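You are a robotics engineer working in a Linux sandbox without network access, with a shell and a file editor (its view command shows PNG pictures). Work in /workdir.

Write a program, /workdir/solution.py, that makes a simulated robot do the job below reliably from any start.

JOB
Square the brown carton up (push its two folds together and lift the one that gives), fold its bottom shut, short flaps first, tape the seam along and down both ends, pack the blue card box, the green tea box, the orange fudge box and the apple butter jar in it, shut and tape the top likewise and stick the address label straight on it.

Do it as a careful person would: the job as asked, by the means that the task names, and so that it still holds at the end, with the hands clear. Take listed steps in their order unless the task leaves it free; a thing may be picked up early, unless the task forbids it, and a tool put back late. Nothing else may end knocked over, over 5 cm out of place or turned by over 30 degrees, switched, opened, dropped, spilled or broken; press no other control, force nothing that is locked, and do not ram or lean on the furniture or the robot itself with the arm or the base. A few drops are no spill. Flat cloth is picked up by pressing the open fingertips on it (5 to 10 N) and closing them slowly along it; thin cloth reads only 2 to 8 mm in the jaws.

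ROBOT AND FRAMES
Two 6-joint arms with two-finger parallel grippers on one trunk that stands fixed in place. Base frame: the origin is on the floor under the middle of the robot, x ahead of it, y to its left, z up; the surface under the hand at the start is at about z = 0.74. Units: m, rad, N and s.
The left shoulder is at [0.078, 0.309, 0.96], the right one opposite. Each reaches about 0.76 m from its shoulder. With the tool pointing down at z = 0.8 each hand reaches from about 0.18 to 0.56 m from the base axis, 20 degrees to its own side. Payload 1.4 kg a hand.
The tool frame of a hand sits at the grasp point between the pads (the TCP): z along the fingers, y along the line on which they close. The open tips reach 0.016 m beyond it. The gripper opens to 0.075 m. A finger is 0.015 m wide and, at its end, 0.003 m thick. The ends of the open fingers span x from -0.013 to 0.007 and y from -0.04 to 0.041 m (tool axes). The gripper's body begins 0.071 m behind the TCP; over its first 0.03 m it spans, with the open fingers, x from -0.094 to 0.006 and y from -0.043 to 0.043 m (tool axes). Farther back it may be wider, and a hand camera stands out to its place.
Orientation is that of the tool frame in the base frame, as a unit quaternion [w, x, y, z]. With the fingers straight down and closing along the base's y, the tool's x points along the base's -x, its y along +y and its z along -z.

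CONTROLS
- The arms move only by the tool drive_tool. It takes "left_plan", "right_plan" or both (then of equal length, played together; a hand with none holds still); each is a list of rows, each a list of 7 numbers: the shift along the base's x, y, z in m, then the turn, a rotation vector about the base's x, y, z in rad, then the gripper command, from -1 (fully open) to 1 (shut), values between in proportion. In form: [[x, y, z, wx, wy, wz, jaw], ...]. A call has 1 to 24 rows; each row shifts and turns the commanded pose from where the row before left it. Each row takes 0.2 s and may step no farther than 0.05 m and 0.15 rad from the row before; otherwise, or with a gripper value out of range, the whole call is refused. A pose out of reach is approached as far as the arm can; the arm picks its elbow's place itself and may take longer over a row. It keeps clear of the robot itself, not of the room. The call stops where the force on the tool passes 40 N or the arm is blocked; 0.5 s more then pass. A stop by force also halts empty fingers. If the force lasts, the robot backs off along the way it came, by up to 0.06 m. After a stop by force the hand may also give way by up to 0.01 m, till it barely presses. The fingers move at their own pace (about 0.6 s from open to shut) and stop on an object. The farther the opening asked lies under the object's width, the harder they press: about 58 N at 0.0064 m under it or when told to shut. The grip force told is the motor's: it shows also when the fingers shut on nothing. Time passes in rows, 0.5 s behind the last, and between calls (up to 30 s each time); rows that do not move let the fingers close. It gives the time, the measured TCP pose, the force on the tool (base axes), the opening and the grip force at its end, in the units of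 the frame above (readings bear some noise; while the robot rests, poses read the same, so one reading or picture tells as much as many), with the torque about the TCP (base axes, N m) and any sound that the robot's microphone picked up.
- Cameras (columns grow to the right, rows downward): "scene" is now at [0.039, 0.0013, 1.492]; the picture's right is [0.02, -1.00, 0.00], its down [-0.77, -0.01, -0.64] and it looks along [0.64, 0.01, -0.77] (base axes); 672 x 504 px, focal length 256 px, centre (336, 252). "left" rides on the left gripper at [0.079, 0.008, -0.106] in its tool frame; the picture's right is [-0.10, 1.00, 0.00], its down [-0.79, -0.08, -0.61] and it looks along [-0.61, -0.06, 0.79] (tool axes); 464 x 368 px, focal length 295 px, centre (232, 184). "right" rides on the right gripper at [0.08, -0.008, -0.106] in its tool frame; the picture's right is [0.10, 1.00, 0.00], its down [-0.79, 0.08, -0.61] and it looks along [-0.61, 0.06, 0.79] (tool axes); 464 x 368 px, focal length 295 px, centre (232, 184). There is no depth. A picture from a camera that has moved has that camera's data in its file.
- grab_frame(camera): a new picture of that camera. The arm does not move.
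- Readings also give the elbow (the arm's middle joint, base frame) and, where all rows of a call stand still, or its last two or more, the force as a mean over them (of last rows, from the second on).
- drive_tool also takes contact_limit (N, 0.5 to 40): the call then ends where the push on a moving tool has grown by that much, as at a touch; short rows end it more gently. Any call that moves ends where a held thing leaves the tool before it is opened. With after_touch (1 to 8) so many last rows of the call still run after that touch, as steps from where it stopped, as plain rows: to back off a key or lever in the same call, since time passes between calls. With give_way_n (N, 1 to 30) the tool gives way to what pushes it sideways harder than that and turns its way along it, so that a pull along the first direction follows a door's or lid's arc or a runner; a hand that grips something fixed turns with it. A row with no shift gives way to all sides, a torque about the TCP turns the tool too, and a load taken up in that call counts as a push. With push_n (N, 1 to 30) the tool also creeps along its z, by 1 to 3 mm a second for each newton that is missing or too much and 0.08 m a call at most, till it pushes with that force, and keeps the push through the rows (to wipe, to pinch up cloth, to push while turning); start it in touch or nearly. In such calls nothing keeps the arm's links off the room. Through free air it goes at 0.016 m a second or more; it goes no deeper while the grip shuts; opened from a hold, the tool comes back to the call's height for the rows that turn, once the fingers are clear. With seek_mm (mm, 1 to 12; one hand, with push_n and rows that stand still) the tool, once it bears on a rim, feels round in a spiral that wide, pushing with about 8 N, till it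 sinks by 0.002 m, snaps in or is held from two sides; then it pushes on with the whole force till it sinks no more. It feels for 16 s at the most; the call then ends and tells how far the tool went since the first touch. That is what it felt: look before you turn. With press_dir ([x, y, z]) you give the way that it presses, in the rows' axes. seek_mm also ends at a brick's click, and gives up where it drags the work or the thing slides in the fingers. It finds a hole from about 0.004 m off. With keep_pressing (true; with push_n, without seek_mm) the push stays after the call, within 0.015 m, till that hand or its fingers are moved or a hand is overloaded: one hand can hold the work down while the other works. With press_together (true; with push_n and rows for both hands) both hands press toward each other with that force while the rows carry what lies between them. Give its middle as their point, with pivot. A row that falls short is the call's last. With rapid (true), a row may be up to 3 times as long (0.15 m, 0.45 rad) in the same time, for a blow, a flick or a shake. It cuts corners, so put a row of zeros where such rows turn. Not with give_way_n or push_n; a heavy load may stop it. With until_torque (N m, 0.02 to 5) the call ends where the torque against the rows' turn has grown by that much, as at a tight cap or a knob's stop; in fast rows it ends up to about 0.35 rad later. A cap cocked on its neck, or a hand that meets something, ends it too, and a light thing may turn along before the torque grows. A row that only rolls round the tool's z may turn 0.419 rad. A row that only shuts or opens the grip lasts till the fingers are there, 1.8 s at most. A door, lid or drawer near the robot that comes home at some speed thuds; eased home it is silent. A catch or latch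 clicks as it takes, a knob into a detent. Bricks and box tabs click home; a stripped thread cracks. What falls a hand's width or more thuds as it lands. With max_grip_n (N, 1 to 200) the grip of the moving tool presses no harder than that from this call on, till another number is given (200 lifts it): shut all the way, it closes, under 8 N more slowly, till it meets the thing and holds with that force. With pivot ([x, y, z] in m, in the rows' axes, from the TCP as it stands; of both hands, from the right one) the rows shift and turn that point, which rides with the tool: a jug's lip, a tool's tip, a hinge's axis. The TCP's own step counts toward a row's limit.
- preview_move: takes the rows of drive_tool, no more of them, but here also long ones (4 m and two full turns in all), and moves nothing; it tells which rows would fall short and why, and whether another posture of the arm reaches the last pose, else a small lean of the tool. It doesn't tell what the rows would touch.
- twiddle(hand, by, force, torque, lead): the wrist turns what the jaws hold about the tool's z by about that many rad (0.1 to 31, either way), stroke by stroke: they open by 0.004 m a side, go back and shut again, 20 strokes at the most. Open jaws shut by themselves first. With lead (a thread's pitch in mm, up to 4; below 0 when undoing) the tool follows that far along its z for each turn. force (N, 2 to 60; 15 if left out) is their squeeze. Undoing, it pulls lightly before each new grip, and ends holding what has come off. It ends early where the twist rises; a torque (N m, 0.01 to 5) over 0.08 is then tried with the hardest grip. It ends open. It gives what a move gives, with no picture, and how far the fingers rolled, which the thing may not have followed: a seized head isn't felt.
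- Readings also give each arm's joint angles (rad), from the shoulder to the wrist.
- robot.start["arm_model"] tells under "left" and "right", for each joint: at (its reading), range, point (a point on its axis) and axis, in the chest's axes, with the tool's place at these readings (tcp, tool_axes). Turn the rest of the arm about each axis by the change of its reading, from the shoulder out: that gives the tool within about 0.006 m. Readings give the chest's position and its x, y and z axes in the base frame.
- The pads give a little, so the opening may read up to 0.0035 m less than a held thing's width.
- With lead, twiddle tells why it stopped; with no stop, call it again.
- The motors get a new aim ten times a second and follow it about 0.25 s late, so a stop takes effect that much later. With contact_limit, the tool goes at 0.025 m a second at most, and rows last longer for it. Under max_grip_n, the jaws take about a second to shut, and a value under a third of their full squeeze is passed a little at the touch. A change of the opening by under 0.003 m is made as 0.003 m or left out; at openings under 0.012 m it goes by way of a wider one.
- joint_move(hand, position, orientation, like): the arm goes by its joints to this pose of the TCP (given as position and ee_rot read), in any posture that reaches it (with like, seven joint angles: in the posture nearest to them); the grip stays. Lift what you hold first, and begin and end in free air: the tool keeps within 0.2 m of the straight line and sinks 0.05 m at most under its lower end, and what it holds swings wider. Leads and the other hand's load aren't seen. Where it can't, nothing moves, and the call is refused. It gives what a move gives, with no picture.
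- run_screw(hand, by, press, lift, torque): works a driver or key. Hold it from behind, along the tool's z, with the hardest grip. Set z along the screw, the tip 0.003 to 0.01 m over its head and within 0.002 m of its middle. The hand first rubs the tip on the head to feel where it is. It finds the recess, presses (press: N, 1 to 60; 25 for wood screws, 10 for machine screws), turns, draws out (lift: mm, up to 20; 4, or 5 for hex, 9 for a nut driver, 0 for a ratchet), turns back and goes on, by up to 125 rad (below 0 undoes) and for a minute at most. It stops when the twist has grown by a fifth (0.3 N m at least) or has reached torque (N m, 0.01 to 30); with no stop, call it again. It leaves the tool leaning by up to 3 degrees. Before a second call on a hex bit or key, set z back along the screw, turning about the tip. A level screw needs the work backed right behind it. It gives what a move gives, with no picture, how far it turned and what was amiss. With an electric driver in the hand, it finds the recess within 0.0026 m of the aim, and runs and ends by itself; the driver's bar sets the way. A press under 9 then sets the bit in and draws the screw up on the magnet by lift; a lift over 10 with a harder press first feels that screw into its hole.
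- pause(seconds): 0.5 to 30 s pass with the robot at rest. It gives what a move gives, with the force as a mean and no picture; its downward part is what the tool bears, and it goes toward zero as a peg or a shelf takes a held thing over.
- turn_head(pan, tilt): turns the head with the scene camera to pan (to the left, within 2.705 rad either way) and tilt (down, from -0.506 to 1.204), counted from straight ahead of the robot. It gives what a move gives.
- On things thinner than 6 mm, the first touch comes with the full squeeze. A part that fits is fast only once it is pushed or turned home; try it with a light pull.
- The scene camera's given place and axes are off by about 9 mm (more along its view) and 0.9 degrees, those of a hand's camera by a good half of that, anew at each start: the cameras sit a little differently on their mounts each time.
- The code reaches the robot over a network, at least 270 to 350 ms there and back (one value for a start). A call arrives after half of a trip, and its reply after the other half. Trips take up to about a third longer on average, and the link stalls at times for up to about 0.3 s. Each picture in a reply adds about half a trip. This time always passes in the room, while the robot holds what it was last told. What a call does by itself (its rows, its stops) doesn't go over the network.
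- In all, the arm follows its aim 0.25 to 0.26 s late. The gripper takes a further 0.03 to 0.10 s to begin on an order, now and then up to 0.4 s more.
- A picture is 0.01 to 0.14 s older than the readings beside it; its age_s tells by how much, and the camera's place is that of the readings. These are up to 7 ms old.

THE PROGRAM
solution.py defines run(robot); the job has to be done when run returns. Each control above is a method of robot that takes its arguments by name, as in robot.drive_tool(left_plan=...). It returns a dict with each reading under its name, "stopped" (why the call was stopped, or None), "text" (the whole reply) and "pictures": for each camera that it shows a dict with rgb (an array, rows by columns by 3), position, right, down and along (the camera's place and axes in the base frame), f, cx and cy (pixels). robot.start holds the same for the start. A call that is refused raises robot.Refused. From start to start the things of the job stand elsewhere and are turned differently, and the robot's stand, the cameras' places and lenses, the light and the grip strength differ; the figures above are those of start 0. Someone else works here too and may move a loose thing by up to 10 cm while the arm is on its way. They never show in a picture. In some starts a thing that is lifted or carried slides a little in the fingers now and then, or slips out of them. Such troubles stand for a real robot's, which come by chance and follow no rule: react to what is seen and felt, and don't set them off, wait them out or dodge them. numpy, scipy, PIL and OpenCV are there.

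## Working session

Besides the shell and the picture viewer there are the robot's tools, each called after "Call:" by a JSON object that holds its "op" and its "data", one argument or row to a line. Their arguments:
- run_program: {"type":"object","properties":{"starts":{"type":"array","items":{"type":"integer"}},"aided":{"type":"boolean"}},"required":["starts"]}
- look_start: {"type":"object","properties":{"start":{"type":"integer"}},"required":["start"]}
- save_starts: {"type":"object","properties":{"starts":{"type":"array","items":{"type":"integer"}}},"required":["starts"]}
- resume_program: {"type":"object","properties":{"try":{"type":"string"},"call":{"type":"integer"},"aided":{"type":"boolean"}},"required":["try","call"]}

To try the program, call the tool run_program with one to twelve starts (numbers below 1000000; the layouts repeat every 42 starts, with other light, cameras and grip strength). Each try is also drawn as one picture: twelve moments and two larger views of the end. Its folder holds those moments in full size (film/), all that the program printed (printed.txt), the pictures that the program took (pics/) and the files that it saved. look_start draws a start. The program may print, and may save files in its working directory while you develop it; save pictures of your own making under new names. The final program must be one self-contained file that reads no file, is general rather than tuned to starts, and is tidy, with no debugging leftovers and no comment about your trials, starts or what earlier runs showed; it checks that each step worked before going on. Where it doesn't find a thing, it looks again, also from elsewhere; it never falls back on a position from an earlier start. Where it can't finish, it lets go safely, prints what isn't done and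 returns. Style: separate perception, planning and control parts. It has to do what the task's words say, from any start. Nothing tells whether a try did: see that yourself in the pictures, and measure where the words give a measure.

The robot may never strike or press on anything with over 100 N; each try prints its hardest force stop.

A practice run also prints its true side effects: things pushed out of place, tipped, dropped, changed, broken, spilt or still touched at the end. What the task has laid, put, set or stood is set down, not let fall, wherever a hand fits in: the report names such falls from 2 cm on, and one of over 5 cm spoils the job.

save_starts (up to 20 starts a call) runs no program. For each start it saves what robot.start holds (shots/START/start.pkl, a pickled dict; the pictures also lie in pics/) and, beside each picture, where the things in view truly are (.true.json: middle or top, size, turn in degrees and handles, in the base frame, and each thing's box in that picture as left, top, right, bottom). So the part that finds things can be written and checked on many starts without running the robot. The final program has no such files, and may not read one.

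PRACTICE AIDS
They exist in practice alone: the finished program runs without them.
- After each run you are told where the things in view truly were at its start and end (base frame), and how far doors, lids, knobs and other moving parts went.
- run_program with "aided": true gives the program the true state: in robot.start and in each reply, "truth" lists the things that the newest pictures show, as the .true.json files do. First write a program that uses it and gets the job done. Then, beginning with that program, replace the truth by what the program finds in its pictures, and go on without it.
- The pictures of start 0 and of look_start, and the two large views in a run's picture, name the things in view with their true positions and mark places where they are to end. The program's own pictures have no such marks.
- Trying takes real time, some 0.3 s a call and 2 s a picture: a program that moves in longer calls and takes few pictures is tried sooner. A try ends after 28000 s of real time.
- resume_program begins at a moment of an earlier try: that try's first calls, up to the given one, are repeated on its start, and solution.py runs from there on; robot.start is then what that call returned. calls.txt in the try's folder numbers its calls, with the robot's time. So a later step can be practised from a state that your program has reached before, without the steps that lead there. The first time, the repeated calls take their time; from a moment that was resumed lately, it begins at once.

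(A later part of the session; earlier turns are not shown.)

```bash
cd /workdir; cat lib.py
```

```text
import numpy as np, pickle, cv2
from scipy.spatial.transform import Rotation as Rot
np.set_printoptions(precision=4,suppress=True,linewidth=200)
J=[0,1,3,4,5,6]
def rotv(v):
    v=np.asarray(v,float); a=np.linalg.norm(v)
    if a<1e-12: return np.eye(3)
    k=v/a; K=np.array([[0,-k[2],k[1]],[k[2],0,-k[0]],[-k[1],k[0],0]])
    return np.eye(3)+np.sin(a)*K+(1-np.cos(a))*K@K
def logr(R): return Rot.from_matrix(R).as_rotvec()
def q2R(q): return Rot.from_quat([q[1],q[2],q[3],q[0]]).as_matrix()
def R2q(R):
    q=Rot.from_matrix(R).as_quat(); return [float(q[3]),float(q[0]),float(q[1]),float(q[2])]
def Rx(d): return rotv([np.radians(d),0,0])
def Ry(d): return rotv([0,np.radians(d),0])
def Rz(d): return rotv([0,0,np.radians(d)])
DOWN=np.diag([-1.,1,-1])
def V(*a): return np.array(a,float)
class Arm:
    def __init__(s,side):
        y=0.3*side
        s.at=V(0,0,np.pi/2,0,np.pi/2,0)
        s.rng=np.array([[-2.58309,3.01942],[-1.53589,2.05949],[0.03491,3.05433],[-1.53589,1.53589],[0.03491,3.10669],[-2.05949,2.05949]])
        s.pt=np.array([[.06,y,.919],[.08,y,.96],[.08,y,1.224],[.325,y,1.284],[.399,y,1.3236],[.4343,y,1.284]])
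        s.ax=np.array([[0,0,-side],[0,1,0],[0,1,0],[0,1,0],[0,0,side],[-side,0,0]],float)
        s.tcp=V(.5653,y,1.2401); s.R=np.array([[0,0,1.],[0,1,0],[-1,0,0]])
    def fk(s,q,full=False):
        R=np.eye(3); t=np.zeros(3); P=[];A=[]
        for i in range(6):
            p=R@s.pt[i]+t; a=R@s.ax[i]; P.append(p);A.append(a)
            Q=rotv(a*(q[i]-s.at[i])); R=Q@R; t=Q@(t-p)+p
        p=R@s.tcp+t
        return (p,R@s.R,np.array(P),np.array(A)) if full else (p,R@s.R)
    def ik(s,p,R,q0,it=60):
        q=np.array(q0,float)
        for _ in range(it):
            pp,RR,P,A=s.fk(q,True)
            e=np.r_[p-pp,0.3*logr(R@RR.T)]
            if np.linalg.norm(e)<1e-4: break
            Jm=np.vstack([np.cross(A,pp-P).T,0.3*A.T])
            dq=Jm.T@np.linalg.solve(Jm@Jm.T+1e-4*np.eye(6),e)
            dq*=min(1,0.4/np.abs(dq).max())
            q=np.clip(q+dq,s.rng[:,0],s.rng[:,1])
        return q,np.linalg.norm(e)
def hand_balls(gap=0.0):
    B=[]
    for sy in(-1,1):
        g=sy*gap/2
        B+=[(0,g+sy*.001,.013,.004),(-.002,g+sy*.003,-.003,.007),(-.004,g+sy*.005,-.022,.01),(-.005,g+sy*.009,-.042,.012),(-.028,g+sy*.008,-.048,.012),(-.006,g+sy*.011,-.06,.013),(-.035,g+sy*.011,-.062,.012),(-.062,g+sy*.011,-.066,.01)]
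        for x in(-.009,-.044,-.079): B+=[(x,sy*.03,-.086,.017),(x,sy*max(.01,gap/2+.016),-.08,.012)]
    B+=[(-.079,0,-.086,.017),(-.009,0,-.086,.017),(-.044,0,-.115,.032),(-.044,0,-.15,.032),(.085,0,-.11,.022),(.045,0,-.115,.009),(.015,0,-.115,.009)]
    return np.array(B)
def arm_balls(h,q,gap=0.0):
    p,R,P,A=ARM[h].fk(q,True); B=hand_balls(gap)
    out=[np.c_[p+B[:,:3]@R.T,B[:,3]]]
    e=P[3]-P[2]; n=np.cross(e,A[2]); n/=np.linalg.norm(n)
    out.append([[*P[4],.035],[*P[3],.04],[*(P[3]+P[4])/2,.035],[*P[2],.05]]+[[*(P[2]+e*t+n*.055*(1-t)),.04] for t in(.15,.35,.55,.75)]+[[*(P[1]+(P[2]-P[1])*t),.04] for t in(.4,.7)])
    return np.vstack(out)
def plat_clear(B):
    d=np.maximum(B[:,:3]-V(.16,.45,.893),V(-.3,-.45,.75)-B[:,:3]); return (np.linalg.norm(np.maximum(d,0),axis=1)-B[:,3]).min()
def ball_dist(A,B): return (np.linalg.norm(A[:,None,:3]-B[None,:,:3],axis=2)-A[:,None,3]-B[None,:,3]).min()
ARM={'left':Arm(1),'right':Arm(-1)}
L,Rr='left','right'
TIP=V(0,0,0.016); KP=V(80,80,80,10,10,10)
def T(p,R,jaw=None): return (np.array(p,float)-R@TIP,R,jaw)
def push_est(h,cmd,q,at=TIP):
    qc,_=ARM[h].ik(*cmd,q); p,R,P,A=ARM[h].fk(q,True)
    return np.linalg.lstsq(np.cross(A,p+R@at-P)/KP[:,None],qc-q,rcond=None)[0]
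RESUME={}
class Bot:
    def __init__(s,robot):
        s.robot=robot; s.r=robot.start; s.log=[]; s.lax=False; s.load={}; s.calls=[]; s.truth={}
        s.jaw={h:(1 if s.r[h+'_finger_force']>2 else 1-2*min(1,s.r[h+'_finger_gap']/.075)) for h in ARM}
        s.note(s.r); s.cmd={h:(s.p(h),s.R(h)) for h in ARM}
        for h,v in RESUME.items(): s.cmd[h]=(np.array(v[0]),np.array(v[1])); s.jaw[h]=v[2]
    def rec(s,r): s.calls.append((dict(s.cmd),{k:v for k,v in r.items() if k not in('pictures','text')},dict(s.jaw))); pickle.dump(s.calls,open('calls.pkl','wb'))
    def note(s,r):
        s.r={**s.r,**r}
        for t in r.get('truth') or []: s.truth[t['name']]=t
        return r
    def p(s,h): return np.array(s.r[h+'_position'])
    def R(s,h): return q2R(s.r[h+'_ee_rot'])
    def q(s,h): return np.array(s.r[h+'_joint angles'])[J]
    def F(s,h): return np.array(s.r[h+'_force'])
    def gap(s,h): return s.r[h+'_finger_gap']
    def rows(s,paths,**kw):
        """paths: hand -> list of (p,R,jaw)"""
        n=max(len(v) for v in paths.values())
        for i in range(0,n,24):
            a={}
            for h,path in paths.items():
                p,R=s.cmd[h]; rows=[]; q=s.q(h); warned=False
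                for pp,RR,j in path[i:i+24]:
                    d=pp-p; w=logr(RR@R.T)
                    k=min(1,0.0499/max(1e-9,np.linalg.norm(d)),0.149/max(1e-9,np.linalg.norm(w)))
                    d=d*k;w=w*k
                    rows.append([*map(float,d),*map(float,w),float(j)]); p,R=p+d,rotv(w)@R; s.jaw[h]=j
                    q,e=ARM[h].ik(p,R,q)
                    if e>0.002 and not warned: print('  IK',h,np.round(p,3),np.round(q,2),round(e,3)); warned=True
                a[h+'_plan']=rows; s.cmd[h]=(p,R)
            r=s.note(s.robot.drive_tool(**a,**kw))
            s.rec(r)
            if r.get('heard') not in(None,'rip'): print('  SND',r['heard'])
            if r['stopped'] or 'short' in r['text']:
                print('  STOP',(r['stopped'] or [l for l in r['text'].split('\n') if 'short' in l][0])[:250])
                for h in paths: s.cmd[h]=(s.p(h),s.R(h))
                s.rec(r)
                if not kw.get('contact_limit') and not s.lax: raise SystemExit
                break
        return r
    def path(s,h,pts,step=0.04,astep=0.12,n=None):
        p,R=s.cmd[h]; out=[]; jaw=s.jaw[h]
        for w in pts:
            p1=p if w[0] is None else np.array(w[0],float); R1=R if w[1] is None else w[1]
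            if len(w)>2 and w[2] is not None: jaw=w[2]
            d=p1-p; a=logr(R1@R.T)
            m=n or int(max(np.linalg.norm(d)/step,np.linalg.norm(a)/astep))+1
            out+=[(p+d*k/m,rotv(a*k/m)@R,jaw) for k in range(1,m+1)]
            p,R=p1,R1
        return out
    def ff(s,h,t,F,M=(0,0,0),at=TIP):
        q,m=aik(h,t[0],t[1]); q=q if m>0 else ARM[h].ik(t[0],t[1],s.q(h))[0]; p,R,P,A=ARM[h].fk(q,True)
        tau=np.cross(A,p+R@at-P)@np.array(F,float)+A@np.array(M,float)
        if h in s.load: tau=tau+np.cross(A,p+R@s.load[h][1]-P)@V(0,0,s.load[h][0])
        return (*ARM[h].fk(q+tau/KP),t[2] if len(t)>2 else None)
    def settle(s,h,t,tol=0.001,n=4):
        for i in range(n):
            e=t[0]-s.p(h)
            if np.linalg.norm(e)<tol: break
            s.rows({h:[(s.cmd[h][0]+e,s.cmd[h][1],s.jaw[h])]})
        s.show(h,t)
    def fine(b,h,t,tol=0.0012,n=8,w=V(1,1,1)):
        b.go(h,*t,step=0.004,quiet=1)
        for i in range(n):
            e=(t[0]+t[1]@TIP-b.tip(h))*w
            if np.abs(e).max()<tol: break
            b.go(h,b.cmd[h][0]+0.7*e,step=0.002,quiet=1)
        b.show(h,t)
    def jgo(s,h,t,step=.12):
        q0,_=aik(h,*s.cmd[h]); t=s.ff(h,t,[0,0,0]); q1,m=aik(h,t[0],t[1]); assert m>0,(m,q1); n=int(np.abs(q1-q0).max()/step)+1
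        s.rows({h:s.path(h,[(*ARM[h].fk(q0+(q1-q0)*k/n),t[2]) for k in range(1,n+1)],step=.045,astep=.14)})
    def stiff(s,h,at=TIP):
        p,R,P,A=ARM[h].fk(s.q(h),True); Jv=np.cross(A,p+R@at-P); return np.linalg.inv(Jv.T@(Jv/KP[:,None]))
    def follow(s,paths,every=2,gain=.6,fmax=7,at=TIP,extra=None,log=False):
        """paths: hand -> [(pose,F)]; integrates the position error into a force"""
        X=extra or {h:np.zeros(3) for h in paths}; n=len(next(iter(paths.values())))
        for i in range(0,n,every):
            s.rows({h:s.path(h,[s.ff(h,t,F+X[h],at=at) for t,F in P[i:i+every]],n=1) for h,P in paths.items()})
            for h,P in paths.items():
                t=P[min(n,i+every)-1][0]; e=t[0]+t[1]@at-s.p(h)-s.R(h)@at
                X[h]=X[h]+gain*s.stiff(h,at)@e; X[h]*=min(1,fmax/np.linalg.norm(X[h]))
                if log: print(h[0],np.round(e*1000).astype(int),np.round(X[h],1),end=' ')
            if log: print()
        return X
    def tip(s,h): return s.p(h)+s.R(h)@TIP
    def go(s,h,p=None,R=None,jaw=None,step=0.04,astep=0.12,quiet=False,**kw):
        path=s.path(h,[(p,R,jaw)],step,astep)
        r=s.rows({h:path},**kw)
        if not quiet: s.show(h,path[-1])
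        return r
    def go2(s,l,r,step=0.04,astep=0.12,**kw):
        n=max(len(s.path(L,[l],step,astep)),len(s.path(Rr,[r],step,astep)))
        a,b=s.path(L,[l],n=n),s.path(Rr,[r],n=n)
        r=s.rows({L:a,Rr:b},**kw); s.show(L,a[-1]); s.show(Rr,b[-1]); return r
    def show(s,h,t=None):
        e='' if t is None else 'err %s %.1fdeg'%(np.round((s.p(h)-t[0])*1000).astype(int),np.degrees(np.linalg.norm(logr(s.R(h)@t[1].T))))
        print('%.0fs'%s.r['time'],h[0],'tip',np.round(s.tip(h)*1000).astype(int),e,'push',np.round(push_est(h,s.cmd[h],s.q(h)),1),'g%.1f'%(s.gap(h)*1000))
    def grip(s,h,jaw,**kw):
        s.jaw[h]=jaw
        r=s.note(s.robot.drive_tool(**{h+'_plan':[[0,0,0,0,0,0,jaw]]},**kw)); s.rec(r); return r
    def pic(s,c,save=True):
        r=s.note(s.robot.grab_frame(camera=c))
        s.log.append(s.r); pickle.dump(s.log,open('log.pkl','wb')); pickle.dump(s.calls,open('calls.pkl','wb'))
        return r['pictures'][c]
    def tr(s):
        o=[]
        for n,t in s.truth.items():
            if 'now' in t: o.append('%s=%d'%(''.join(w[0] for w in n.split()[2:]),t['now']))
        c=s.truth.get('brown carton',{})
        print('   T',' '.join(sorted(x for x in o if not x.endswith('=0'))),c.get('centre'),c.get('yaw'),c.get('tilt'))
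MODEL={'':(0,0,-.0817),' back wall':(0,0,.0817),' left wall':(0,.1117,0),' right wall':(0,-.1117,0)}
for e,sx in(('bottom',-1),('top',1)):
    MODEL.update({' front %s flap'%e:(sx*.051,0,-.0817),' back %s flap'%e:(sx*.051,0,.0817),' left %s flap'%e:(sx*.047,.1117,0),' right %s flap'%e:(sx*.047,-.1117,0)})
def box_pose(b,pic=True):
    if pic: b.pic('scene')
    A=[];B=[]
    for t in b.r['truth']:
        k=t['name'][12:]
        if t['name'].startswith('brown carton') and k in MODEL: A.append(MODEL[k]); B.append(t['pivot'] if 'flap' in k else t['centre'])
    A=np.array(A);B=np.array(B); R=Rot.align_vectors(B-B.mean(0),A-A.mean(0))[0].as_matrix(); c=B.mean(0)-R@A.mean(0)
    fl=' '.join(sorted('%s=%d'%(''.join(w[0] for w in t['name'].split()[2:]),t['now']) for t in b.r['truth'] if abs(t.get('now',0))>=2 and 'back wall' not in t['name']))
    print('   BOX',np.round(c*1000).astype(int),'top',np.round(R[:,0],2),'left',np.round(R[:,1],2),len(A),fl)
    return c,R
def flat_pose(b):
    b.pic('scene'); T_={t['name'][13:]:t for t in b.r['truth']}
    for k,sx,sy in(('front bottom flap',.051,0),('back bottom flap',.051,.16),('left bottom flap',.047,-.03),('back top flap',-.051,.16),('left top flap',-.047,-.03)):
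        if k in T_:
            t=T_[k]; ax=np.array(t['axis']); ax[2]=0; ax*=np.sign(ax[1])/np.linalg.norm(ax); W=np.c_[np.cross(ax,[0,0,1]),ax,[0,0,1]]
            o=np.array(t['pivot'])+W@V(sx,sy,0); o[2]=.74; print('   FLAT',o,np.round(np.degrees(np.arctan2(-ax[0],ax[1])))); return o,W
LO=V(-2.583,-1.536,.035,-1.536,.035,-2.059); HI=V(3.019,2.059,3.054,1.536,3.107,2.059)
def aik(h,p,R):
    """closed form IK, batched: p(...,3), R(...,3,3) -> q(...,6), margin(...)"""
    sg=1 if h==L else -1
    w=p-R@V(.0439,0,.1663)-V(.06,.3*sg,.96); az=np.arctan2(w[...,1],w[...,0]); c,s=np.cos(az),np.sin(az)
    er=np.stack([c,s,0*c],-1); et=np.stack([-s,c,0*c],-1); z=R[...,2]
    yaw=np.arcsin(np.clip((z*et).sum(-1),-1,1)); pit=np.arctan2(-z[...,2],(z*er).sum(-1))
    r=np.hypot(w[...,0],w[...,1])-.02-.074*np.cos(pit); u=w[...,2]+.074*np.sin(pit)
    a,f,d=.264,np.hypot(.245,.06),np.hypot(r,u); k=(d*d-a*a-f*f)/(2*a*f); bend=np.arccos(np.clip(k,-1,1))
    q2=np.arctan2(r,u)-np.arctan2(f*np.sin(bend),a+f*np.cos(bend)); q3=bend+np.arctan2(.06,.245)
    up=er*np.sin(pit)[...,None]+V(0,0,1)*np.cos(pit)[...,None]; side=np.cross(up,z)
    roll=np.arctan2((R[...,0]*side).sum(-1),-(R[...,0]*up).sum(-1))
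    q=np.stack([-sg*az,q2,q3,pit-q2-q3+np.pi/2,np.pi/2+sg*yaw,-sg*roll],-1)
    m=np.minimum(np.minimum(q-LO,HI-q).min(-1),np.where(k>1,(a+f-d)*10,bend-.2))
    return q,m
```

```bash
cd /workdir; cat s1.py; echo ------; cat s2.py; echo ------; cat s3.py; echo -----; sed -n '/^def run/,$p' e.py; cat mk.sh; cat dry.py
```

```text
def pin(b):
    o,W=flat_pose(b); P=lambda x,y,z:o+W@V(x,y,z)
    RR=W@Rx(22)@DOWN; RL=W@Ry(-25)@Rz(-90)@Ry(-10)@DOWN; e=-.131; yp=-.02
    b.go2(T(P(e-.015,yp,.05),RL,1),T(P(e+.025,-.295,.05),RR,1))
    b.go2(b.ff(L,T(P(e-.015,yp,0),RL),[0,0,-4]),b.ff(Rr,T(P(e+.025,-.295,0),RR),[0,0,-3]),step=0.01)
    z=b.tip(L)[2]-.74
    b.fine(L,T(P(e-.008,yp,z+.006),RL),w=V(.3,.3,1))
    for i in range(4): b.go(L,b.cmd[L][0]+W@V(.005,0,.6*(.74+z+.006-b.tip(L)[2])),step=0.002,quiet=1)
    p=b.tip(L)
    b.go(L,*b.ff(L,T([p[0],p[1],.74+z+.003],RL),W@V(1,0,-10)),step=0.004)
def square(b):
    o,W=flat_pose(b); P=lambda x,y,z:o+W@V(x,y,z); RR=W@Rx(22)@DOWN; e=-.131
    def tip(th):
        a=np.radians(th); c=P(e+.02+np.clip(th-100,0,30)*.002,-.11-.16*np.cos(a)-.0035*np.sin(a),.0035+.16*np.sin(a)-.0035*np.cos(a))
        k=np.clip((th-100)/30,0,1); c=c+W@(V(0,-.002,-.012)*(1-k)+k*.015*V(0,np.cos(a),-np.sin(a))); c[2]=max(c[2],.74)
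        return c
    b.go(Rr,*T(P(e+.02,-.283,-.002),RR),step=0.004)
    b.go(Rr,*b.ff(Rr,T(P(e+.02,-.268,-.001),RR),W@V(0,6,0)),step=0.004); b.pic(Rr); b.show(L)
    dy=(W.T@(b.tip(Rr)-o))[1]+.272; print('dy',dy); o=o+W@V(0,dy,0)
    arc=lambda ts:b.rows({Rr:b.path(Rr,[b.ff(Rr,T(tip(t),RR),W@V(0,np.interp(t,[0,20,60],[6,5,1.5]),0)) for t in ts],step=.008)})
    arc([2,5,8,12,16,22]); b.pic('scene'); b.tr(); b.show(Rr)
    assert any(t['now']>10 for t in b.r['truth'] if t['name'].endswith(('left wall','right wall')))
    arc(range(25,141,5))
    b.note(b.robot.pause(seconds=6)); box_pose(b)
    b.rows({Rr:b.path(Rr,[T(tip(t),RR) for t in range(135,70,-5)],step=.02)})
    b.go(Rr,*T(b.tip(Rr)+W@V(0,-.03,.03),RR))
    b.go(L,b.p(L)+[0,0,.003],b.R(L),step=.01); b.go(L,b.p(L)+W@V(-.02,0,.03));b.go(L,b.p(L)+W@V(0,0,.18))
    box_pose(b)
def slide(b,to):
    o,W=flat_pose(b); R=Rx(10)@DOWN; p=o+W@V(0,-.08,.012); d=V(*to,.74)-o
    b.go(Rr,*T(p+[0,0,.03],R,1),quiet=1)
    b.go(Rr,*b.ff(Rr,T(p,R),[0,0,-4]),step=0.01,quiet=1)
    b.go(Rr,*b.ff(Rr,T(p+d,R),2*d/np.linalg.norm(d)+[0,0,-4]),step=0.01,quiet=1)
    b.go(Rr,*T(p+d+[0,0,.04],R),quiet=1); b.go(Rr,*T([.35,-.45,.86],R),quiet=1)
def side_R(W,sg,roll,inw=55,lean=15):
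    return W@Ry(-lean)@Rx(-sg*inw)@Rz(roll)@DOWN
def flip(b,to,F=7,r0=55):
    c,R=box_pose(b); ay=R[:,1]*np.sign(R[1,1]); ay[2]=0; ay/=np.linalg.norm(ay); W=np.c_[np.cross(ay,[0,0,1]),ay,[0,0,1]]
    def hands(c,d,roll,F=0):
        o=[]
        for h,sg in((L,1),(Rr,-1)):
            t=T(c+W@V(0,sg*(.1135+.003+d),0),side_R(W,sg,sg*roll),1)
            o.append(b.ff(h,t,W@V(0,-sg*F,0)))
        return o
    b.go2(*hands(c+[0,0,.16],.04,-r0)); b.go2(*hands(c,.03,-r0)); b.go2(*hands(c,0,-r0),step=.008)
    b.go2(*hands(c,0,-r0,F),step=.008)
    top=V(*to,.74+.175); b.go2(*hands(top,0,-r0,F),step=.015); box_pose(b)
    for r in np.linspace(-r0,r0,3)[1:]: b.go2(*hands(top,0,r,F),astep=.1); box_pose(b)
    return hands
------
def flipP(b,h,to,gam=25,cam=1,yaw=0):
    sg=1 if h==L else -1
    c,R=box_pose(b); ay=R[:,1]*np.sign(R[1,1]); ay[2]=0; ay/=np.linalg.norm(ay); W=np.c_[np.cross(ay,[0,0,1]),ay,[0,0,1]]
    piv=V(c[0],c[1],.74)+W@V(.131,0,0)
    def pose(phi,piv,W,off=0,jaw=None,back=0):
        Rb=W@Ry(phi); Rp=W@Ry(max(phi,30)); R=Rp@Rz(-sg*gam)@Ry(-90)@Rz(90*sg*cam)@DOWN
        edge=piv+Rb@V(-.262,0,.165)
        return (edge+Rp@V(.012-back,0,off),R,jaw)
    b.go(h,*pose(0,piv,W,.02,-1,.07)); b.go(h,*pose(0,piv,W,.025,-1),step=.015)
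    b.rows({h:b.path(h,[pose(f,piv,W,.036,-1) for f in range(0,31,5)],step=.015)}); box_pose(b)
    b.rows({h:b.path(h,[pose(30,piv,W,.036*(1-k),-1+2*k) for k in np.linspace(0,1,9)],n=1)}); b.show(h); box_pose(b)
    up=V(0,0,.012)
    b.rows({h:b.path(h,[pose(f,piv+(V(*to,.74)-W@V(.083,0,0)-piv)*(f-30)/60+up,W,0,1) for f in range(35,91,5)],step=.02)}); b.show(h); box_pose(b)
    b.go(h,b.cmd[h][0]-up,step=.005); box_pose(b)
    b.grip(h,0); b.go(h,b.cmd[h][0]+[-.004,0,.035],Ry(-12)@b.cmd[h][1]); box_pose(b)
def stand_pose(b):
    c,R=box_pose(b); ay=R[:,1]*np.sign(R[1,1]); ay[2]=0; ay/=np.linalg.norm(ay); W=np.c_[np.cross(ay,[0,0,1]),ay,[0,0,1]]
    return c+V(0,0,.051),W
def shorts(b,end=150,r=.06):
    c,W=stand_pose(b)
    def tip(h,th,off=.005,F=0):
        sg=1 if h==L else -1; a=np.radians(th)
        t=T(c+W@V(.02*min(1,max(th,0)/90),sg*(.1117-r*np.sin(a)+off*np.cos(a)),-.004+r*np.cos(a)+off*np.sin(a)),W@Ry(-15)@Rx(-sg*np.interp(th,[0,90,150],[50,38,20]))@Rz(-sg*90)@DOWN,1)
        return b.ff(h,t,W@V(0,-sg*np.cos(a),-np.sin(a))*F)
    for h,sg in((L,1),(Rr,-1)): b.go(h,*T(c+W@V(0,sg*.15,.11),tip(h,0)[1],1),quiet=1)
    b.go2(tip(L,0,.02),tip(Rr,0,.02))
    for ths in(range(-5,91,5),range(95,end+1,5)):
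        b.rows({h:b.path(h,[tip(h,t,F=np.interp(t,[0,20,150],[0,2.5,8])) for t in ths],n=1) for h in ARM}); b.show(L); b.show(Rr); box_pose(b)
    b.note(b.robot.pause(seconds=6))
    b.rows({h:b.path(h,[tip(h,t) for t in range(end,60,-10)],n=1) for h in ARM}); box_pose(b)
    b.go2(*[T(c+W@V(0,sg*.11,.11),tip(h,0)[1],1) for h,sg in((L,1),(Rr,-1))]); box_pose(b)
def longs(b):
    c,W=stand_pose(b)
    RR={L:W@Ry(-30)@Rx(-45)@Rz(-90)@DOWN,Rr:W@Ry(-22)@Rx(40)@Rz(70)@DOWN}
    def tip(h,th,r=.06,off=.005):
        sg=-1 if h==L else 1; a=np.radians(th)
        return T(c+W@V(sg*(.0817-r*np.sin(a)+off*np.cos(a)),sg*.006*np.cos(a)-sg*.02*np.sin(a)**2,r*np.cos(a)+off*np.sin(a)),RR[h],1),W@V(-sg*np.cos(a),0,-np.sin(a))*np.interp(th,[-5,5,90],[0,2.8,6])
    b.go2(T(c+W@V(-.11,.03,.11),RR[L],1),T(c+W@V(.10,0,.10),RR[Rr],1))
    b.go2(tip(L,0,.04,.02)[0],tip(Rr,0,off=.02)[0])
    b.go(L,*b.ff(L,tip(L,0,.04,.003)[0],W@V(1,0,0)),step=.005)
    b.follow({Rr:[tip(Rr,t) for t in range(-10,91,5)]},every=3,log=True); box_pose(b)
    b.go(Rr,*b.ff(Rr,tip(Rr,90)[0],V(0,0,-12)),step=.005)
    b.go(L,*tip(L,0,.066,.012)[0],step=.01)
    b.follow({L:[tip(L,t,.064) for t in range(-10,91,5)]},every=3,log=True); box_pose(b); b.show(L); b.show(Rr)
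    b.note(b.robot.pause(seconds=10))
    b.go2(*[(b.p(h)+[0,0,.07],RR[h]) for h in(L,Rr)],step=.01); box_pose(b)
------
def gunR(s,el):
    e=np.radians(el); z=V(0,0,1); u=-(np.cos(e)*s+np.sin(e)*z); v=-np.sin(e)*s+np.cos(e)*z; return np.c_[u,v,np.cross(u,v)]
GP=V(-.197,.0325,-.004); GR=Ry(-8)@Rz(180)@DOWN
def gun_t(p,R,jaw=1): return (p+R@GP,R@GR,jaw)
ROLLER=-GR.T@GP
def gun_truth(b):
    for t in b.r['truth']:
        if 'tape' in t['name']: print('  ',{k:v for k,v in t.items() if k not in('box','foot_top_z')})
def look(b,h,at,d,R):
    o=V(.08,0,-.106); al=V(-.61,0,.79)
    b.go(h,V(*at)-R@(o+al*d),R,quiet=1); return b.pic(h)
def pick_gun(b,hp,yaw):
    p=V(*hp)+Rz(yaw)@V(.034,0,0); R=Rz(24)@GR
    b.go(Rr,p+[0,0,.12],Rz(110)@Ry(-8)@Rz(180)@DOWN,-1,quiet=1)
    b.go(Rr,p+[0,0,.08],R,-1); b.fine(Rr,(p+[0,0,-.004],R,-1)); b.grip(Rr,1); b.show(Rr); b.grip(Rr,-.3); b.grip(Rr,1)
    b.pic('scene'); gun_truth(b)
    b.go(Rr,p+[0,0,.10],R,step=.015); b.pic('scene'); gun_truth(b)

GLOAD=(4.5,GR.T@(V(-.155,.05,0)-GP))
def roller(b): return b.p(Rr)+b.R(Rr)@ROLLER
def hold_flaps(b,c,W,y=.06):
    R=W@Rx(-48)@Rz(-90)@DOWN; j=-.45
    b.go(L,*T(c+W@V(0,y+.06,.10),R,j),quiet=1); b.go(L,*T(c+W@V(0,y,.05),R,j),quiet=1)
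    b.rows({L:b.path(L,[b.ff(L,T(c+W@V(0,y,z),R,j),[0,0,-F]) for z,F in((.03,3),(.015,9),(.002,17))],step=.006)}); b.show(L)
def gmove(b,c,W,pts,**kw):
    s=W[:,1]
    b.rows({Rr:b.path(Rr,[b.ff(Rr,gun_t(c+W@V(0,y,z),gunR(s,el)),W@V(0,fy,fz),at=ROLLER) for y,z,el,fy,fz in pts],**{'step':.008,'astep':.05,**kw})})
    u=W.T@(b.R(Rr)@GR.T)[:,0]
    print('%.0fs roller'%b.r['time'],np.round(W.T@(roller(b)-c)*1000).astype(int),'want',pts[-1][:3],'el %.0f'%np.degrees(np.arctan2(-u[2],-u[1])),'F',np.round(W.T@b.F(Rr),1))
def turn(b,to,yaw):
    c,W=stand_pose(b); y0=np.degrees(np.arctan2(W[1,0],W[0,0])); RR={L:Ry(-15)@Rx(-50)@DOWN,Rr:Ry(-15)@Rx(50)@DOWN}
    def hands(c,W,d,z,F=0): return [b.ff(h,T(c+W@V(0,sg*(.1135+d),z),RR[h],1),W@V(0,-sg*F,0)) for h,sg in((L,1),(Rr,-1))]
    b.go2(*hands(c,W,.05,.06)); b.go2(*hands(c,W,.02,-.06)); b.go2(*hands(c,W,0,-.06,3),step=.008)
    c=V(*to,c[2]); b.go2(*hands(c,Rz(yaw),.002,-.06,3),step=.005); b.go2(*hands(c,Rz(yaw),.03,-.05)); b.go2(*hands(c,Rz(yaw),.06,.08)); box_pose(b)
def true_roller(b):
    t=[t for t in b.r['truth'] if t['name']=='red tape gun'][0]; G=b.R(Rr)@GR.T
    d=V(*t['centre'])-t['handles'][0]; a=G@V(.0935,.017,0); G=rotv(np.cross(a,d)/np.linalg.norm(a)/np.linalg.norm(d))@G
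    return V(*t['centre'])+G@V(.1405,-.0495,0),G
def rep(b,pic=True):
    cc,W=stand_pose(b); p,G=true_roller(b); u=W.T@G[:,0]
    print('   true',np.round(W.T@(p-cc)*1000).astype(int),'el %.0f'%np.degrees(np.arctan2(-u[2],-u[1])),'w',np.round(W.T@G[:,2],2))
    ex=[t for t in b.r['truth'] if 'tape' in t['name'] and 'gun' not in t['name']]
    if ex: print(ex)
    return p-roller(b)
def gfollow(b,c,W,pts,X,every=2,seg=.008):
    """pts: y,z,el,normal angle (0=+y,-90=down),force"""
    P=[]
    for a,e in zip(pts,pts[1:]):
        a,e=V(*a),V(*e); n=int(max(np.linalg.norm((e-a)[:2])/seg,abs(e[2]-a[2])/3))+1; P+=[a+(e-a)*k/n for k in range(1,n+1)]
    for i in range(0,len(P),every):
        rows=[]
        for y,z,el,na,F in P[i:i+every]:
            n=W@V(0,np.cos(np.radians(na)),np.sin(np.radians(na))); p=c+W@V(0,y,z)
            rows.append(b.ff(Rr,gun_t(p,gunR(W[:,1],el)),n*F+X,at=ROLLER))
        b.rows({Rr:b.path(Rr,rows,step=.04)})
        e=p-roller(b)
        if F>0: e-=n*(e@n)
        K=b.stiff(Rr,ROLLER)
        if F>0:
            B=np.c_[W[:,0],np.cross(W[:,0],n)]; Kt=B.T@K@B; X=X+.6*B@Kt@B.T@e
        else: X=X+.6*K@e
        X*=min(1,6/np.linalg.norm(X))
    print('%.0fs roller'%b.r['time'],np.round(W.T@(roller(b)-c)*1000).astype(int),'want',pts[-1][:3],'X',np.round(W.T@X,1))
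    return X
def gfollow(b,c,W,pts,X,every=2,seg=.007,log=False):
    """pts: y,z,el,normal angle (0=+y,-90=down),force"""
    P=[]
    for a,e in zip(pts,pts[1:]):
        a,e=V(*a),V(*e); n=int(max(np.linalg.norm((e-a)[:2])/seg,abs(e[2]-a[2])/3,abs(e[4]-a[4])/1.5))+1; P+=[a+(e-a)*k/n for k in range(1,n+1)]
    for i in range(0,len(P),every):
        rows=[]
        for y,z,el,na,F in P[i:i+every]:
            n=W@V(0,np.cos(np.radians(na)),np.sin(np.radians(na))); p=c+W@V(0,y,z)
            if F>0: p=p+n*np.clip((roller(b)-p)@n,-.015,.015); X=X-n*(X@n)
            rows.append(b.ff(Rr,gun_t(p,gunR(W[:,1],el)),n*F+X,at=ROLLER))
        r=b.rows({Rr:b.path(Rr,rows,step=.04)})
        e=p-roller(b); K=b.stiff(Rr,ROLLER)
        if F>0:
            B=np.c_[W[:,0],np.cross(W[:,0],n)]; X=X+.6*B@np.linalg.solve(B.T@np.linalg.inv(K)@B,B.T@e)
        else: X=X+.6*K@e
        X*=min(1,5/np.linalg.norm(X))
        if log: print(np.round(W.T@(roller(b)-c)*1000).astype(int)[1:],'%.0f'%el,r.get('heard') or '',end='; ')
    print('%.0fs roller'%b.r['time'],np.round(W.T@(roller(b)-c)*1000).astype(int),'X',np.round(W.T@X,1))
    return X
-----
def run(robot):
    b=Bot(robot); b.load[Rr]=GLOAD
    c,W=stand_pose(b); c0=c; c=c-rep(b); X=V(0,0,0)
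    X=gfollow(b,c,W,[(-.17,-.045,92,0,0),(-.13,-.055,92,0,0),(-.127,-.055,92,0,5),(-.127,0,92,0,5)],X,log=True); rep(b)
    X=gfollow(b,c,W,[(-.127,0,92,0,3),(-.123,.010,92,-45,3),(-.113,.014,92,-90,4),(-.10,.014,90,-90,6),(-.02,.014,90,-90,6)],X,log=True); rep(b)
    R=W@Rz(-35)@Rx(-35)@Rz(-90)@DOWN; p=c0+W@V(.065,.07,0)
    b.go(L,b.p(L)+W@V(0,.0,.03),b.R(L),step=.01,quiet=1); b.go(L,*T(p+[0,0,.03],R,1),quiet=1); b.go(L,*b.ff(L,T(p,R,1),[0,0,-18]),step=.006)
    X=gfollow(b,c,W,[(-.02,.014,90,-90,6),(.105,.014,48,-90,6)],X,log=True); rep(b)
    X=gfollow(b,c,W,[(.105,.014,48,-90,5),(.123,.01,45,-135,3),(.127,0,45,-180,4),(.127,-.04,45,-180,5)],X,log=True); rep(b)
    X=gfollow(b,c,W,[(.127,-.04,45,-180,5),(.127,-.08,45,-180,5)],X,log=True); rep(b)
#!/bin/bash
# mk.sh exp.py [RUN CALL]
python3 - "$@" > solution.py <<'P'
import sys,glob,pickle,re,numpy as np
print(open('lib.py').read())
if len(sys.argv)>2:
    d=glob.glob('runs/%s_*'%sys.argv[2])[0]
    l=[x for x in open(d+'/calls.txt') if re.match(r'\s*%s\b'%sys.argv[3],x)][0]; print(l[:90].strip(),file=sys.stderr)
    t=float(re.findall(r'([\d.]+) s',l)[0])
    c=[c for c in pickle.load(open(d+'/calls.pkl','rb')) if c[1]['time']<=t+.06][-1]
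    print('RESUME=',{h:(v[0].tolist(),v[1].tolist(),c[2][h] if len(c)>2 else 1) for h,v in c[0].items()})
print(open(sys.argv[1]).read())
P
import sys,pickle,json,glob,runpy,io,contextlib
from lib import *
class Mock:
    def __init__(s,n):
        s.n=0; s.start=pickle.load(open(glob.glob(f'/workdir/runs/{n}_*/log.pkl')[0],'rb'))[int(sys.argv[2]) if len(sys.argv)>2 else -1]
        s.start['pictures']={k:None for k in('scene','left','right')}
        s.q={h:np.array(s.start[h+'_joint angles'])[J] for h in ARM}
        s.c={h:ARM[h].fk(s.q[h]) for h in ARM}; s.g={h:s.start[h+'_finger_gap'] for h in ARM}; s.t=0
    def rep(s):
        r={'stopped':None,'text':'','time':s.t,'pictures':s.start['pictures'],'truth':s.start['truth']}
        for h in ARM:
            p,R=ARM[h].fk(s.q[h]); q=np.zeros(7); q[J]=s.q[h]
            r.update({h+'_position':p,h+'_ee_rot':R2q(R),h+'_joint angles':q,h+'_force':[0,0,0],h+'_finger_gap':s.g[h],h+'_wrist_torque':[0,0,0]})
        return r
    def drive_tool(s,left_plan=None,right_plan=None,**k):
        s.n+=1; w={}
        for i in range(len(left_plan or right_plan)):
            s.t+=.2
            for h,pl in((L,left_plan),(Rr,right_plan)):
                if not pl: continue
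                p,R=s.c[h]; s.c[h]=p,R=p+pl[i][:3],rotv(pl[i][3:6])@R; s.g[h]=.0375*(1-pl[i][6])
                s.q[h],e=ARM[h].ik(p,R,s.q[h])
                if e>.002: w[h+' ik']=(np.round(p,3),np.round(s.q[h],2),round(e,3))
                c=plat_clear(arm_balls(h,s.q[h],s.g[h]))
                if c<.012: w[h+' platform']=(np.round(p,3),round(c,3))
            B=[arm_balls(h,s.q[h],s.g[h]) for h in ARM]
            if 'GR' in G:
                p,R=ARM[Rr].fk(s.q[Rr]); gb=np.array([(0,0,0,.028),(-.05,.02,0,.03),(-.117,.056,0,.062)]+[(u,.0325,0,.02) for u in(-.19,-.23,-.28)])
                B[1]=np.vstack([B[1],np.c_[p+(gb[:,:3]-G['GP'])@G['GR']@R.T,gb[:,3]]])
            d=ball_dist(*B)
            if d<.012: w['arms']=round(d,3)
        if w:
            f=sys._getframe()
            while f.f_code.co_name!='run': f=f.f_back
            print('call',s.n,open('/workdir/solution.py').read().split('\n')[f.f_lineno-1].strip()[:70],w,file=sys.stderr)
        return s.rep()
    def __getattr__(s,n): return lambda **k:s.rep()
import os; os.chdir('/tmp')
with contextlib.redirect_stdout(io.StringIO()):
    m=Mock(sys.argv[1]); G=runpy.run_path('/workdir/solution.py'); G['run'](m)
print('dry ok',m.n,'calls',round(m.t),'s')
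```

View /workdir/start0/pics/000_scene.png

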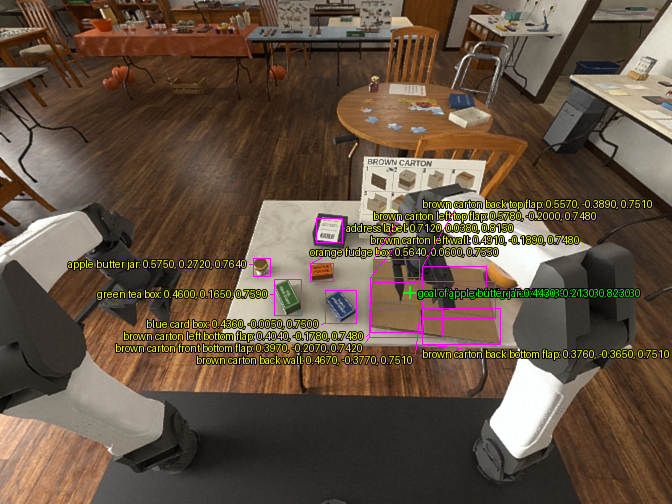

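```bash
cd /workdir; ls runs/046_start19 runs/046_start19/film runs/046_start19/pics; cat vis.py sc.py hm.py
```

```text
runs/046_start19:
calls.pkl
calls.txt
film
film.png
log.pkl
pics
printed.txt
solution.py

runs/046_start19/film:
00_278s.png
01_293s.png
02_298s.png
03_299s.png
04_299s.png
05_308s.png
06_308s.png
07_317s.png
08_328s.png
09_336s.png
10_342s.png
11_342s.png

runs/046_start19/pics:
204_scene.json
204_scene.png
205_scene.json
205_scene.png
206_scene.json
206_scene.png
210_scene.json
210_scene.png
218_scene.json
218_scene.png
227_scene.json
227_scene.png
234_scene.json
234_scene.png
239_scene.json
239_scene.png
from lib import *
import glob
def load(n): return pickle.load(open(sorted(glob.glob('/workdir/runs/%s_*/log.pkl'%n))[-1],'rb'))
def cam(p): return np.array(p['position']),np.array([p['right'],p['down'],p['along']]),p['f'],p['cx'],p['cy']
def proj(p,X):
    o,M,f,cx,cy=cam(p); Y=(np.asarray(X)-o)@M.T
    return np.stack([cx+f*Y[...,0]/Y[...,2]-.5,cy+f*Y[...,1]/Y[...,2]-.5],-1)
def back(p,uv,z):
    o,M,f,cx,cy=cam(p); uv=np.asarray(uv,float)
    d=np.stack([(uv[...,0]+.5-cx)/f,(uv[...,1]+.5-cy)/f,np.ones(uv.shape[:-1])],-1)@M
    return o+d*((z-o[2])/d[...,2])[...,None]
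def ortho(p,z,x0,x1,y0,y1,res,grid=0.01):
    xs=np.arange(x0,x1,res); ys=np.arange(y1,y0,-res)
    X,Y=np.meshgrid(xs,ys); uv=proj(p,np.stack([X,Y,X*0+z],-1)).astype(np.float32)
    im=cv2.remap(np.ascontiguousarray(p['rgb'][...,::-1]),uv[...,0],uv[...,1],cv2.INTER_CUBIC)
    if grid:
        for x in np.arange(np.ceil(x0/grid)*grid,x1,grid):
            for y in np.arange(np.ceil(y0/grid)*grid,y1,grid):
                cv2.circle(im,(int(round((x-x0)/res)),int(round((y1-y)/res))),1,(255,255,0),-1)
    return im
import sys,cv2,glob,numpy as np
# sc.py RUN n x0 y0 x1 y1 scale cols : last n scene pics cropped
d=sorted(glob.glob('runs/%s_*'%sys.argv[1]))[-1]; n,x0,y0,x1,y1=map(int,sys.argv[2:7]); s=float(sys.argv[7]); c=int(sys.argv[8])
ims=[cv2.resize(cv2.imread(f)[y0:y1,x0:x1],None,fx=s,fy=s,interpolation=cv2.INTER_CUBIC) for f in sorted(glob.glob(d+'/pics/*scene.png'))[-n:]]
while len(ims)%c: ims.append(ims[0]*0)
cv2.imwrite('v/a.png',np.vstack([np.hstack(ims[i:i+c]) for i in range(0,len(ims),c)]))
import sys,cv2,numpy as np,glob
# hm.py rundir_prefix cols scale [indices...]: montage of the program's pics (hand pics turned 180)
d=sorted(glob.glob('runs/%s_*'%sys.argv[1]))[-1]; c=int(sys.argv[2]); s=float(sys.argv[3])
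fs=[f for f in sorted(glob.glob(d+'/pics/*.png')) if '/000_' not in f]
if len(sys.argv)>4:
    a=sys.argv[4:]
    fs=[fs[int(i)] for i in a] if a[0] not in('scene','left','right') else [f for f in fs if a[0] in f][slice(*[int(x) for x in a[1:]]) if len(a)>1 else slice(None)]
ims=[]
for f in fs:
    im=cv2.imread(f)
    im=im[90:458,130:594] if 'scene' in f else im[::-1,::-1]
    im=cv2.resize(im,None,fx=s,fy=s,interpolation=cv2.INTER_AREA if s<1 else cv2.INTER_CUBIC)
    cv2.putText(im,f.split('/')[-1][:-4],(3,14),0,0.45,(0,255,255),1); ims.append(im)
while len(ims)%c: ims.append(np.zeros_like(ims[0]))
cv2.imwrite('v/a.png',np.vstack([np.hstack(ims[i:i+c]) for i in range(0,len(ims),c)]))
```

```bash
cd /workdir; cat > ls.py <<'E'
import sys; from lib import *
exec(open('s3.py').read())
gb=np.array([(0,0,0,.028),(-.05,.02,0,.03),(-.117,.056,0,.062)]+[(u,.0325,0,.02) for u in(-.19,-.23,-.28)])
def gunballs(c,W,pts):
    out=[];mm=9
    for y,z,el in pts:
        p=c+W@V(0,y,z); G=gunR(W[:,1],el); t=gun_t(p,G); q,m=aik(Rr,t[0],t[1]); mm=min(mm,m)
        A=arm_balls(Rr,q,.022); out+=[A,np.c_[p+gb[:,:3]@G.T,gb[:,3]]]; mm=min(mm,plat_clear(A)*10)
    return np.vstack(out),mm
def search(c,W,B,tips,gap=0):
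    res=[]
    for tp in tips:
      for az in range(0,360,15):
        for tilt in(0,15,30,45,60):
          for roll in range(0,360,30):
            R=W@Rz(az)@Ry(tilt)@Rz(roll)@DOWN; t=T(c+W@V(*tp),R); q,m=aik(L,t[0],R)
            if m<.2: continue
            A=arm_balls(L,q,gap)
            if (A[16:,2]-A[16:,3]).min()<c[2]+.005: continue
            res.append((min(ball_dist(A,B),plat_clear(A)),round(float(m),2),tp,az,tilt,roll))
    res.sort(key=lambda r:-r[0]); return res[:3]
if __name__=='__main__':
  for cx,cy,z,yaw in((.422,-.133,.922,26),(.42,-.13,.922,40),(.42,-.13,.85,40),(.42,-.13,.922,50),(.45,-.05,.922,40)):
    c=V(cx,cy,z); W=Rz(yaw)
    _,m1=gunballs(c,W,[(-.127,-.06,92),(-.127,.014,92),(-.02,.014,90)])
    for el in(45,70):
        B,m=gunballs(c,W,[(-.02,.014,90),(.04,.014,(90+el)/2),(.105,.014,el),(.127,0,el),(.127,-.06,el)])
        print(cx,cy,z,yaw,'el',el,'gun margin',round(float(m1),2),round(float(m),2),[(round(r[0],3),*r[1:]) for r in search(c,W,B,[(.06,.07,0),(.06,0,0)])][:2])
E
time python3 ls.py
```

```text
0.422 -0.133 0.922 26 el 45 gun margin 0.79 0.59 [(np.float64(-0.013), 0.66, (0.06, 0.07, 0), 60, 45, 210), (np.float64(-0.015), 0.6, (0.06, 0.07, 0), 60, 45, 240)]
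0.422 -0.133 0.922 26 el 70 gun margin 0.79 0.78 [(np.float64(0.004), 0.6, (0.06, 0.07, 0), 60, 45, 240), (np.float64(-0.0), 0.64, (0.06, 0.07, 0), 60, 45, 270)]
0.42 -0.13 0.922 40 el 45 gun margin 0.68 0.63 [(np.float64(0.026), 0.25, (0.06, 0.07, 0), 30, 45, 240), (np.float64(0.016), 0.25, (0.06, 0.07, 0), 30, 45, 270)]
0.42 -0.13 0.922 40 el 70 gun margin 0.68 0.59 [(np.float64(0.026), 0.25, (0.06, 0.07, 0), 30, 45, 270), (np.float64(0.022), 0.25, (0.06, 0.07, 0), 30, 45, 240)]
0.42 -0.13 0.85 40 el 45 gun margin 0.68 0.25 [(np.float64(0.029), 0.53, (0.06, 0.07, 0), 30, 45, 240), (np.float64(0.023), 0.22, (0.06, 0.07, 0), 15, 45, 30)]
0.42 -0.13 0.85 40 el 70 gun margin 0.68 0.39 [(np.float64(0.028), 0.22, (0.06, 0.07, 0), 15, 45, 30), (np.float64(0.026), 0.52, (0.06, 0.07, 0), 30, 45, 270)]
0.42 -0.13 0.922 50 el 45 gun margin 0.53 0.43 [(np.float64(0.033), 0.64, (0.06, 0.07, 0), 30, 45, 240), (np.float64(0.016), 0.65, (0.06, 0.07, 0), 30, 45, 270)]
0.42 -0.13 0.922 50 el 70 gun margin 0.53 0.49 [(np.float64(0.026), 0.65, (0.06, 0.07, 0), 30, 45, 270), (np.float64(0.023), 0.23, (0.06, 0.07, 0), 15, 45, 300)]
0.45 -0.05 0.922 40 el 45 gun margin 0.9 0.79 [(np.float64(0.006), 0.89, (0.06, 0.07, 0), 60, 45, 210), (np.float64(-0.002), 0.55, (0.06, 0.07, 0), 45, 45, 210)]
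0.45 -0.05 0.922 40 el 70 gun margin 0.9 0.88 [(np.float64(0.019), 0.52, (0.06, 0.07, 0), 45, 45, 270), (np.float64(0.015), 0.52, (0.06, 0.07, 0), 45, 45, 240)]
real	0m6.070s
user	0m6.020s
sys	0m0.128s
```

```bash
cd /workdir; python3 -c "
import cv2,glob,numpy as np
fs=sorted(glob.glob('runs/046_start19/film/*.png'))
im=cv2.imread(fs[-1]);print(im.shape)
ims=[cv2.imread(fs[i]) for i in (3,7,9,11)]
cv2.imwrite('v/a.png',np.vstack([np.hstack(ims[:2]),np.hstack(ims[2:])]))"; tail -5 runs/046_start19/calls.txt | cut -c1-200
```

```text
(400, 640, 3)
185 337.5 s drive_tool
186 338.9 s drive_tool
187 340.2 s drive_tool
188 341.3 s drive_tool
189 341.8 s grab_frame
```

View /workdir/v/a.png

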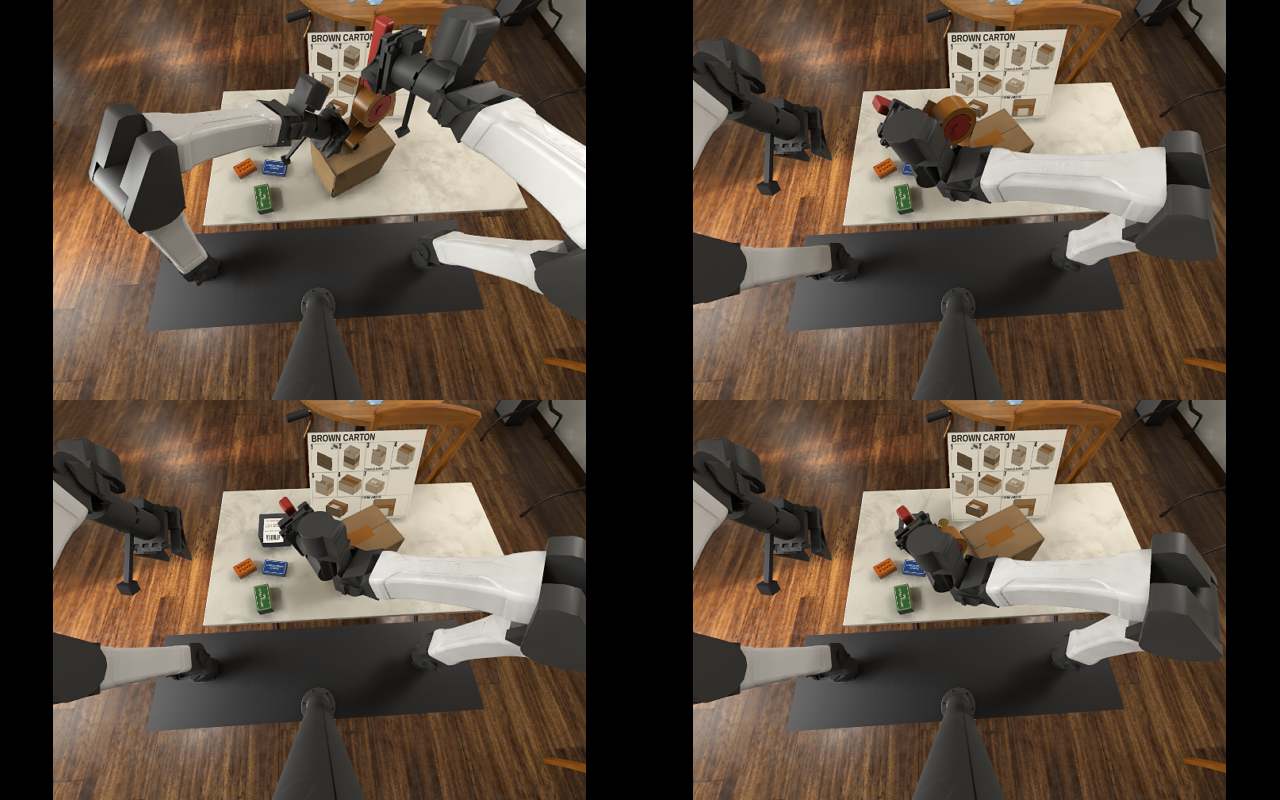

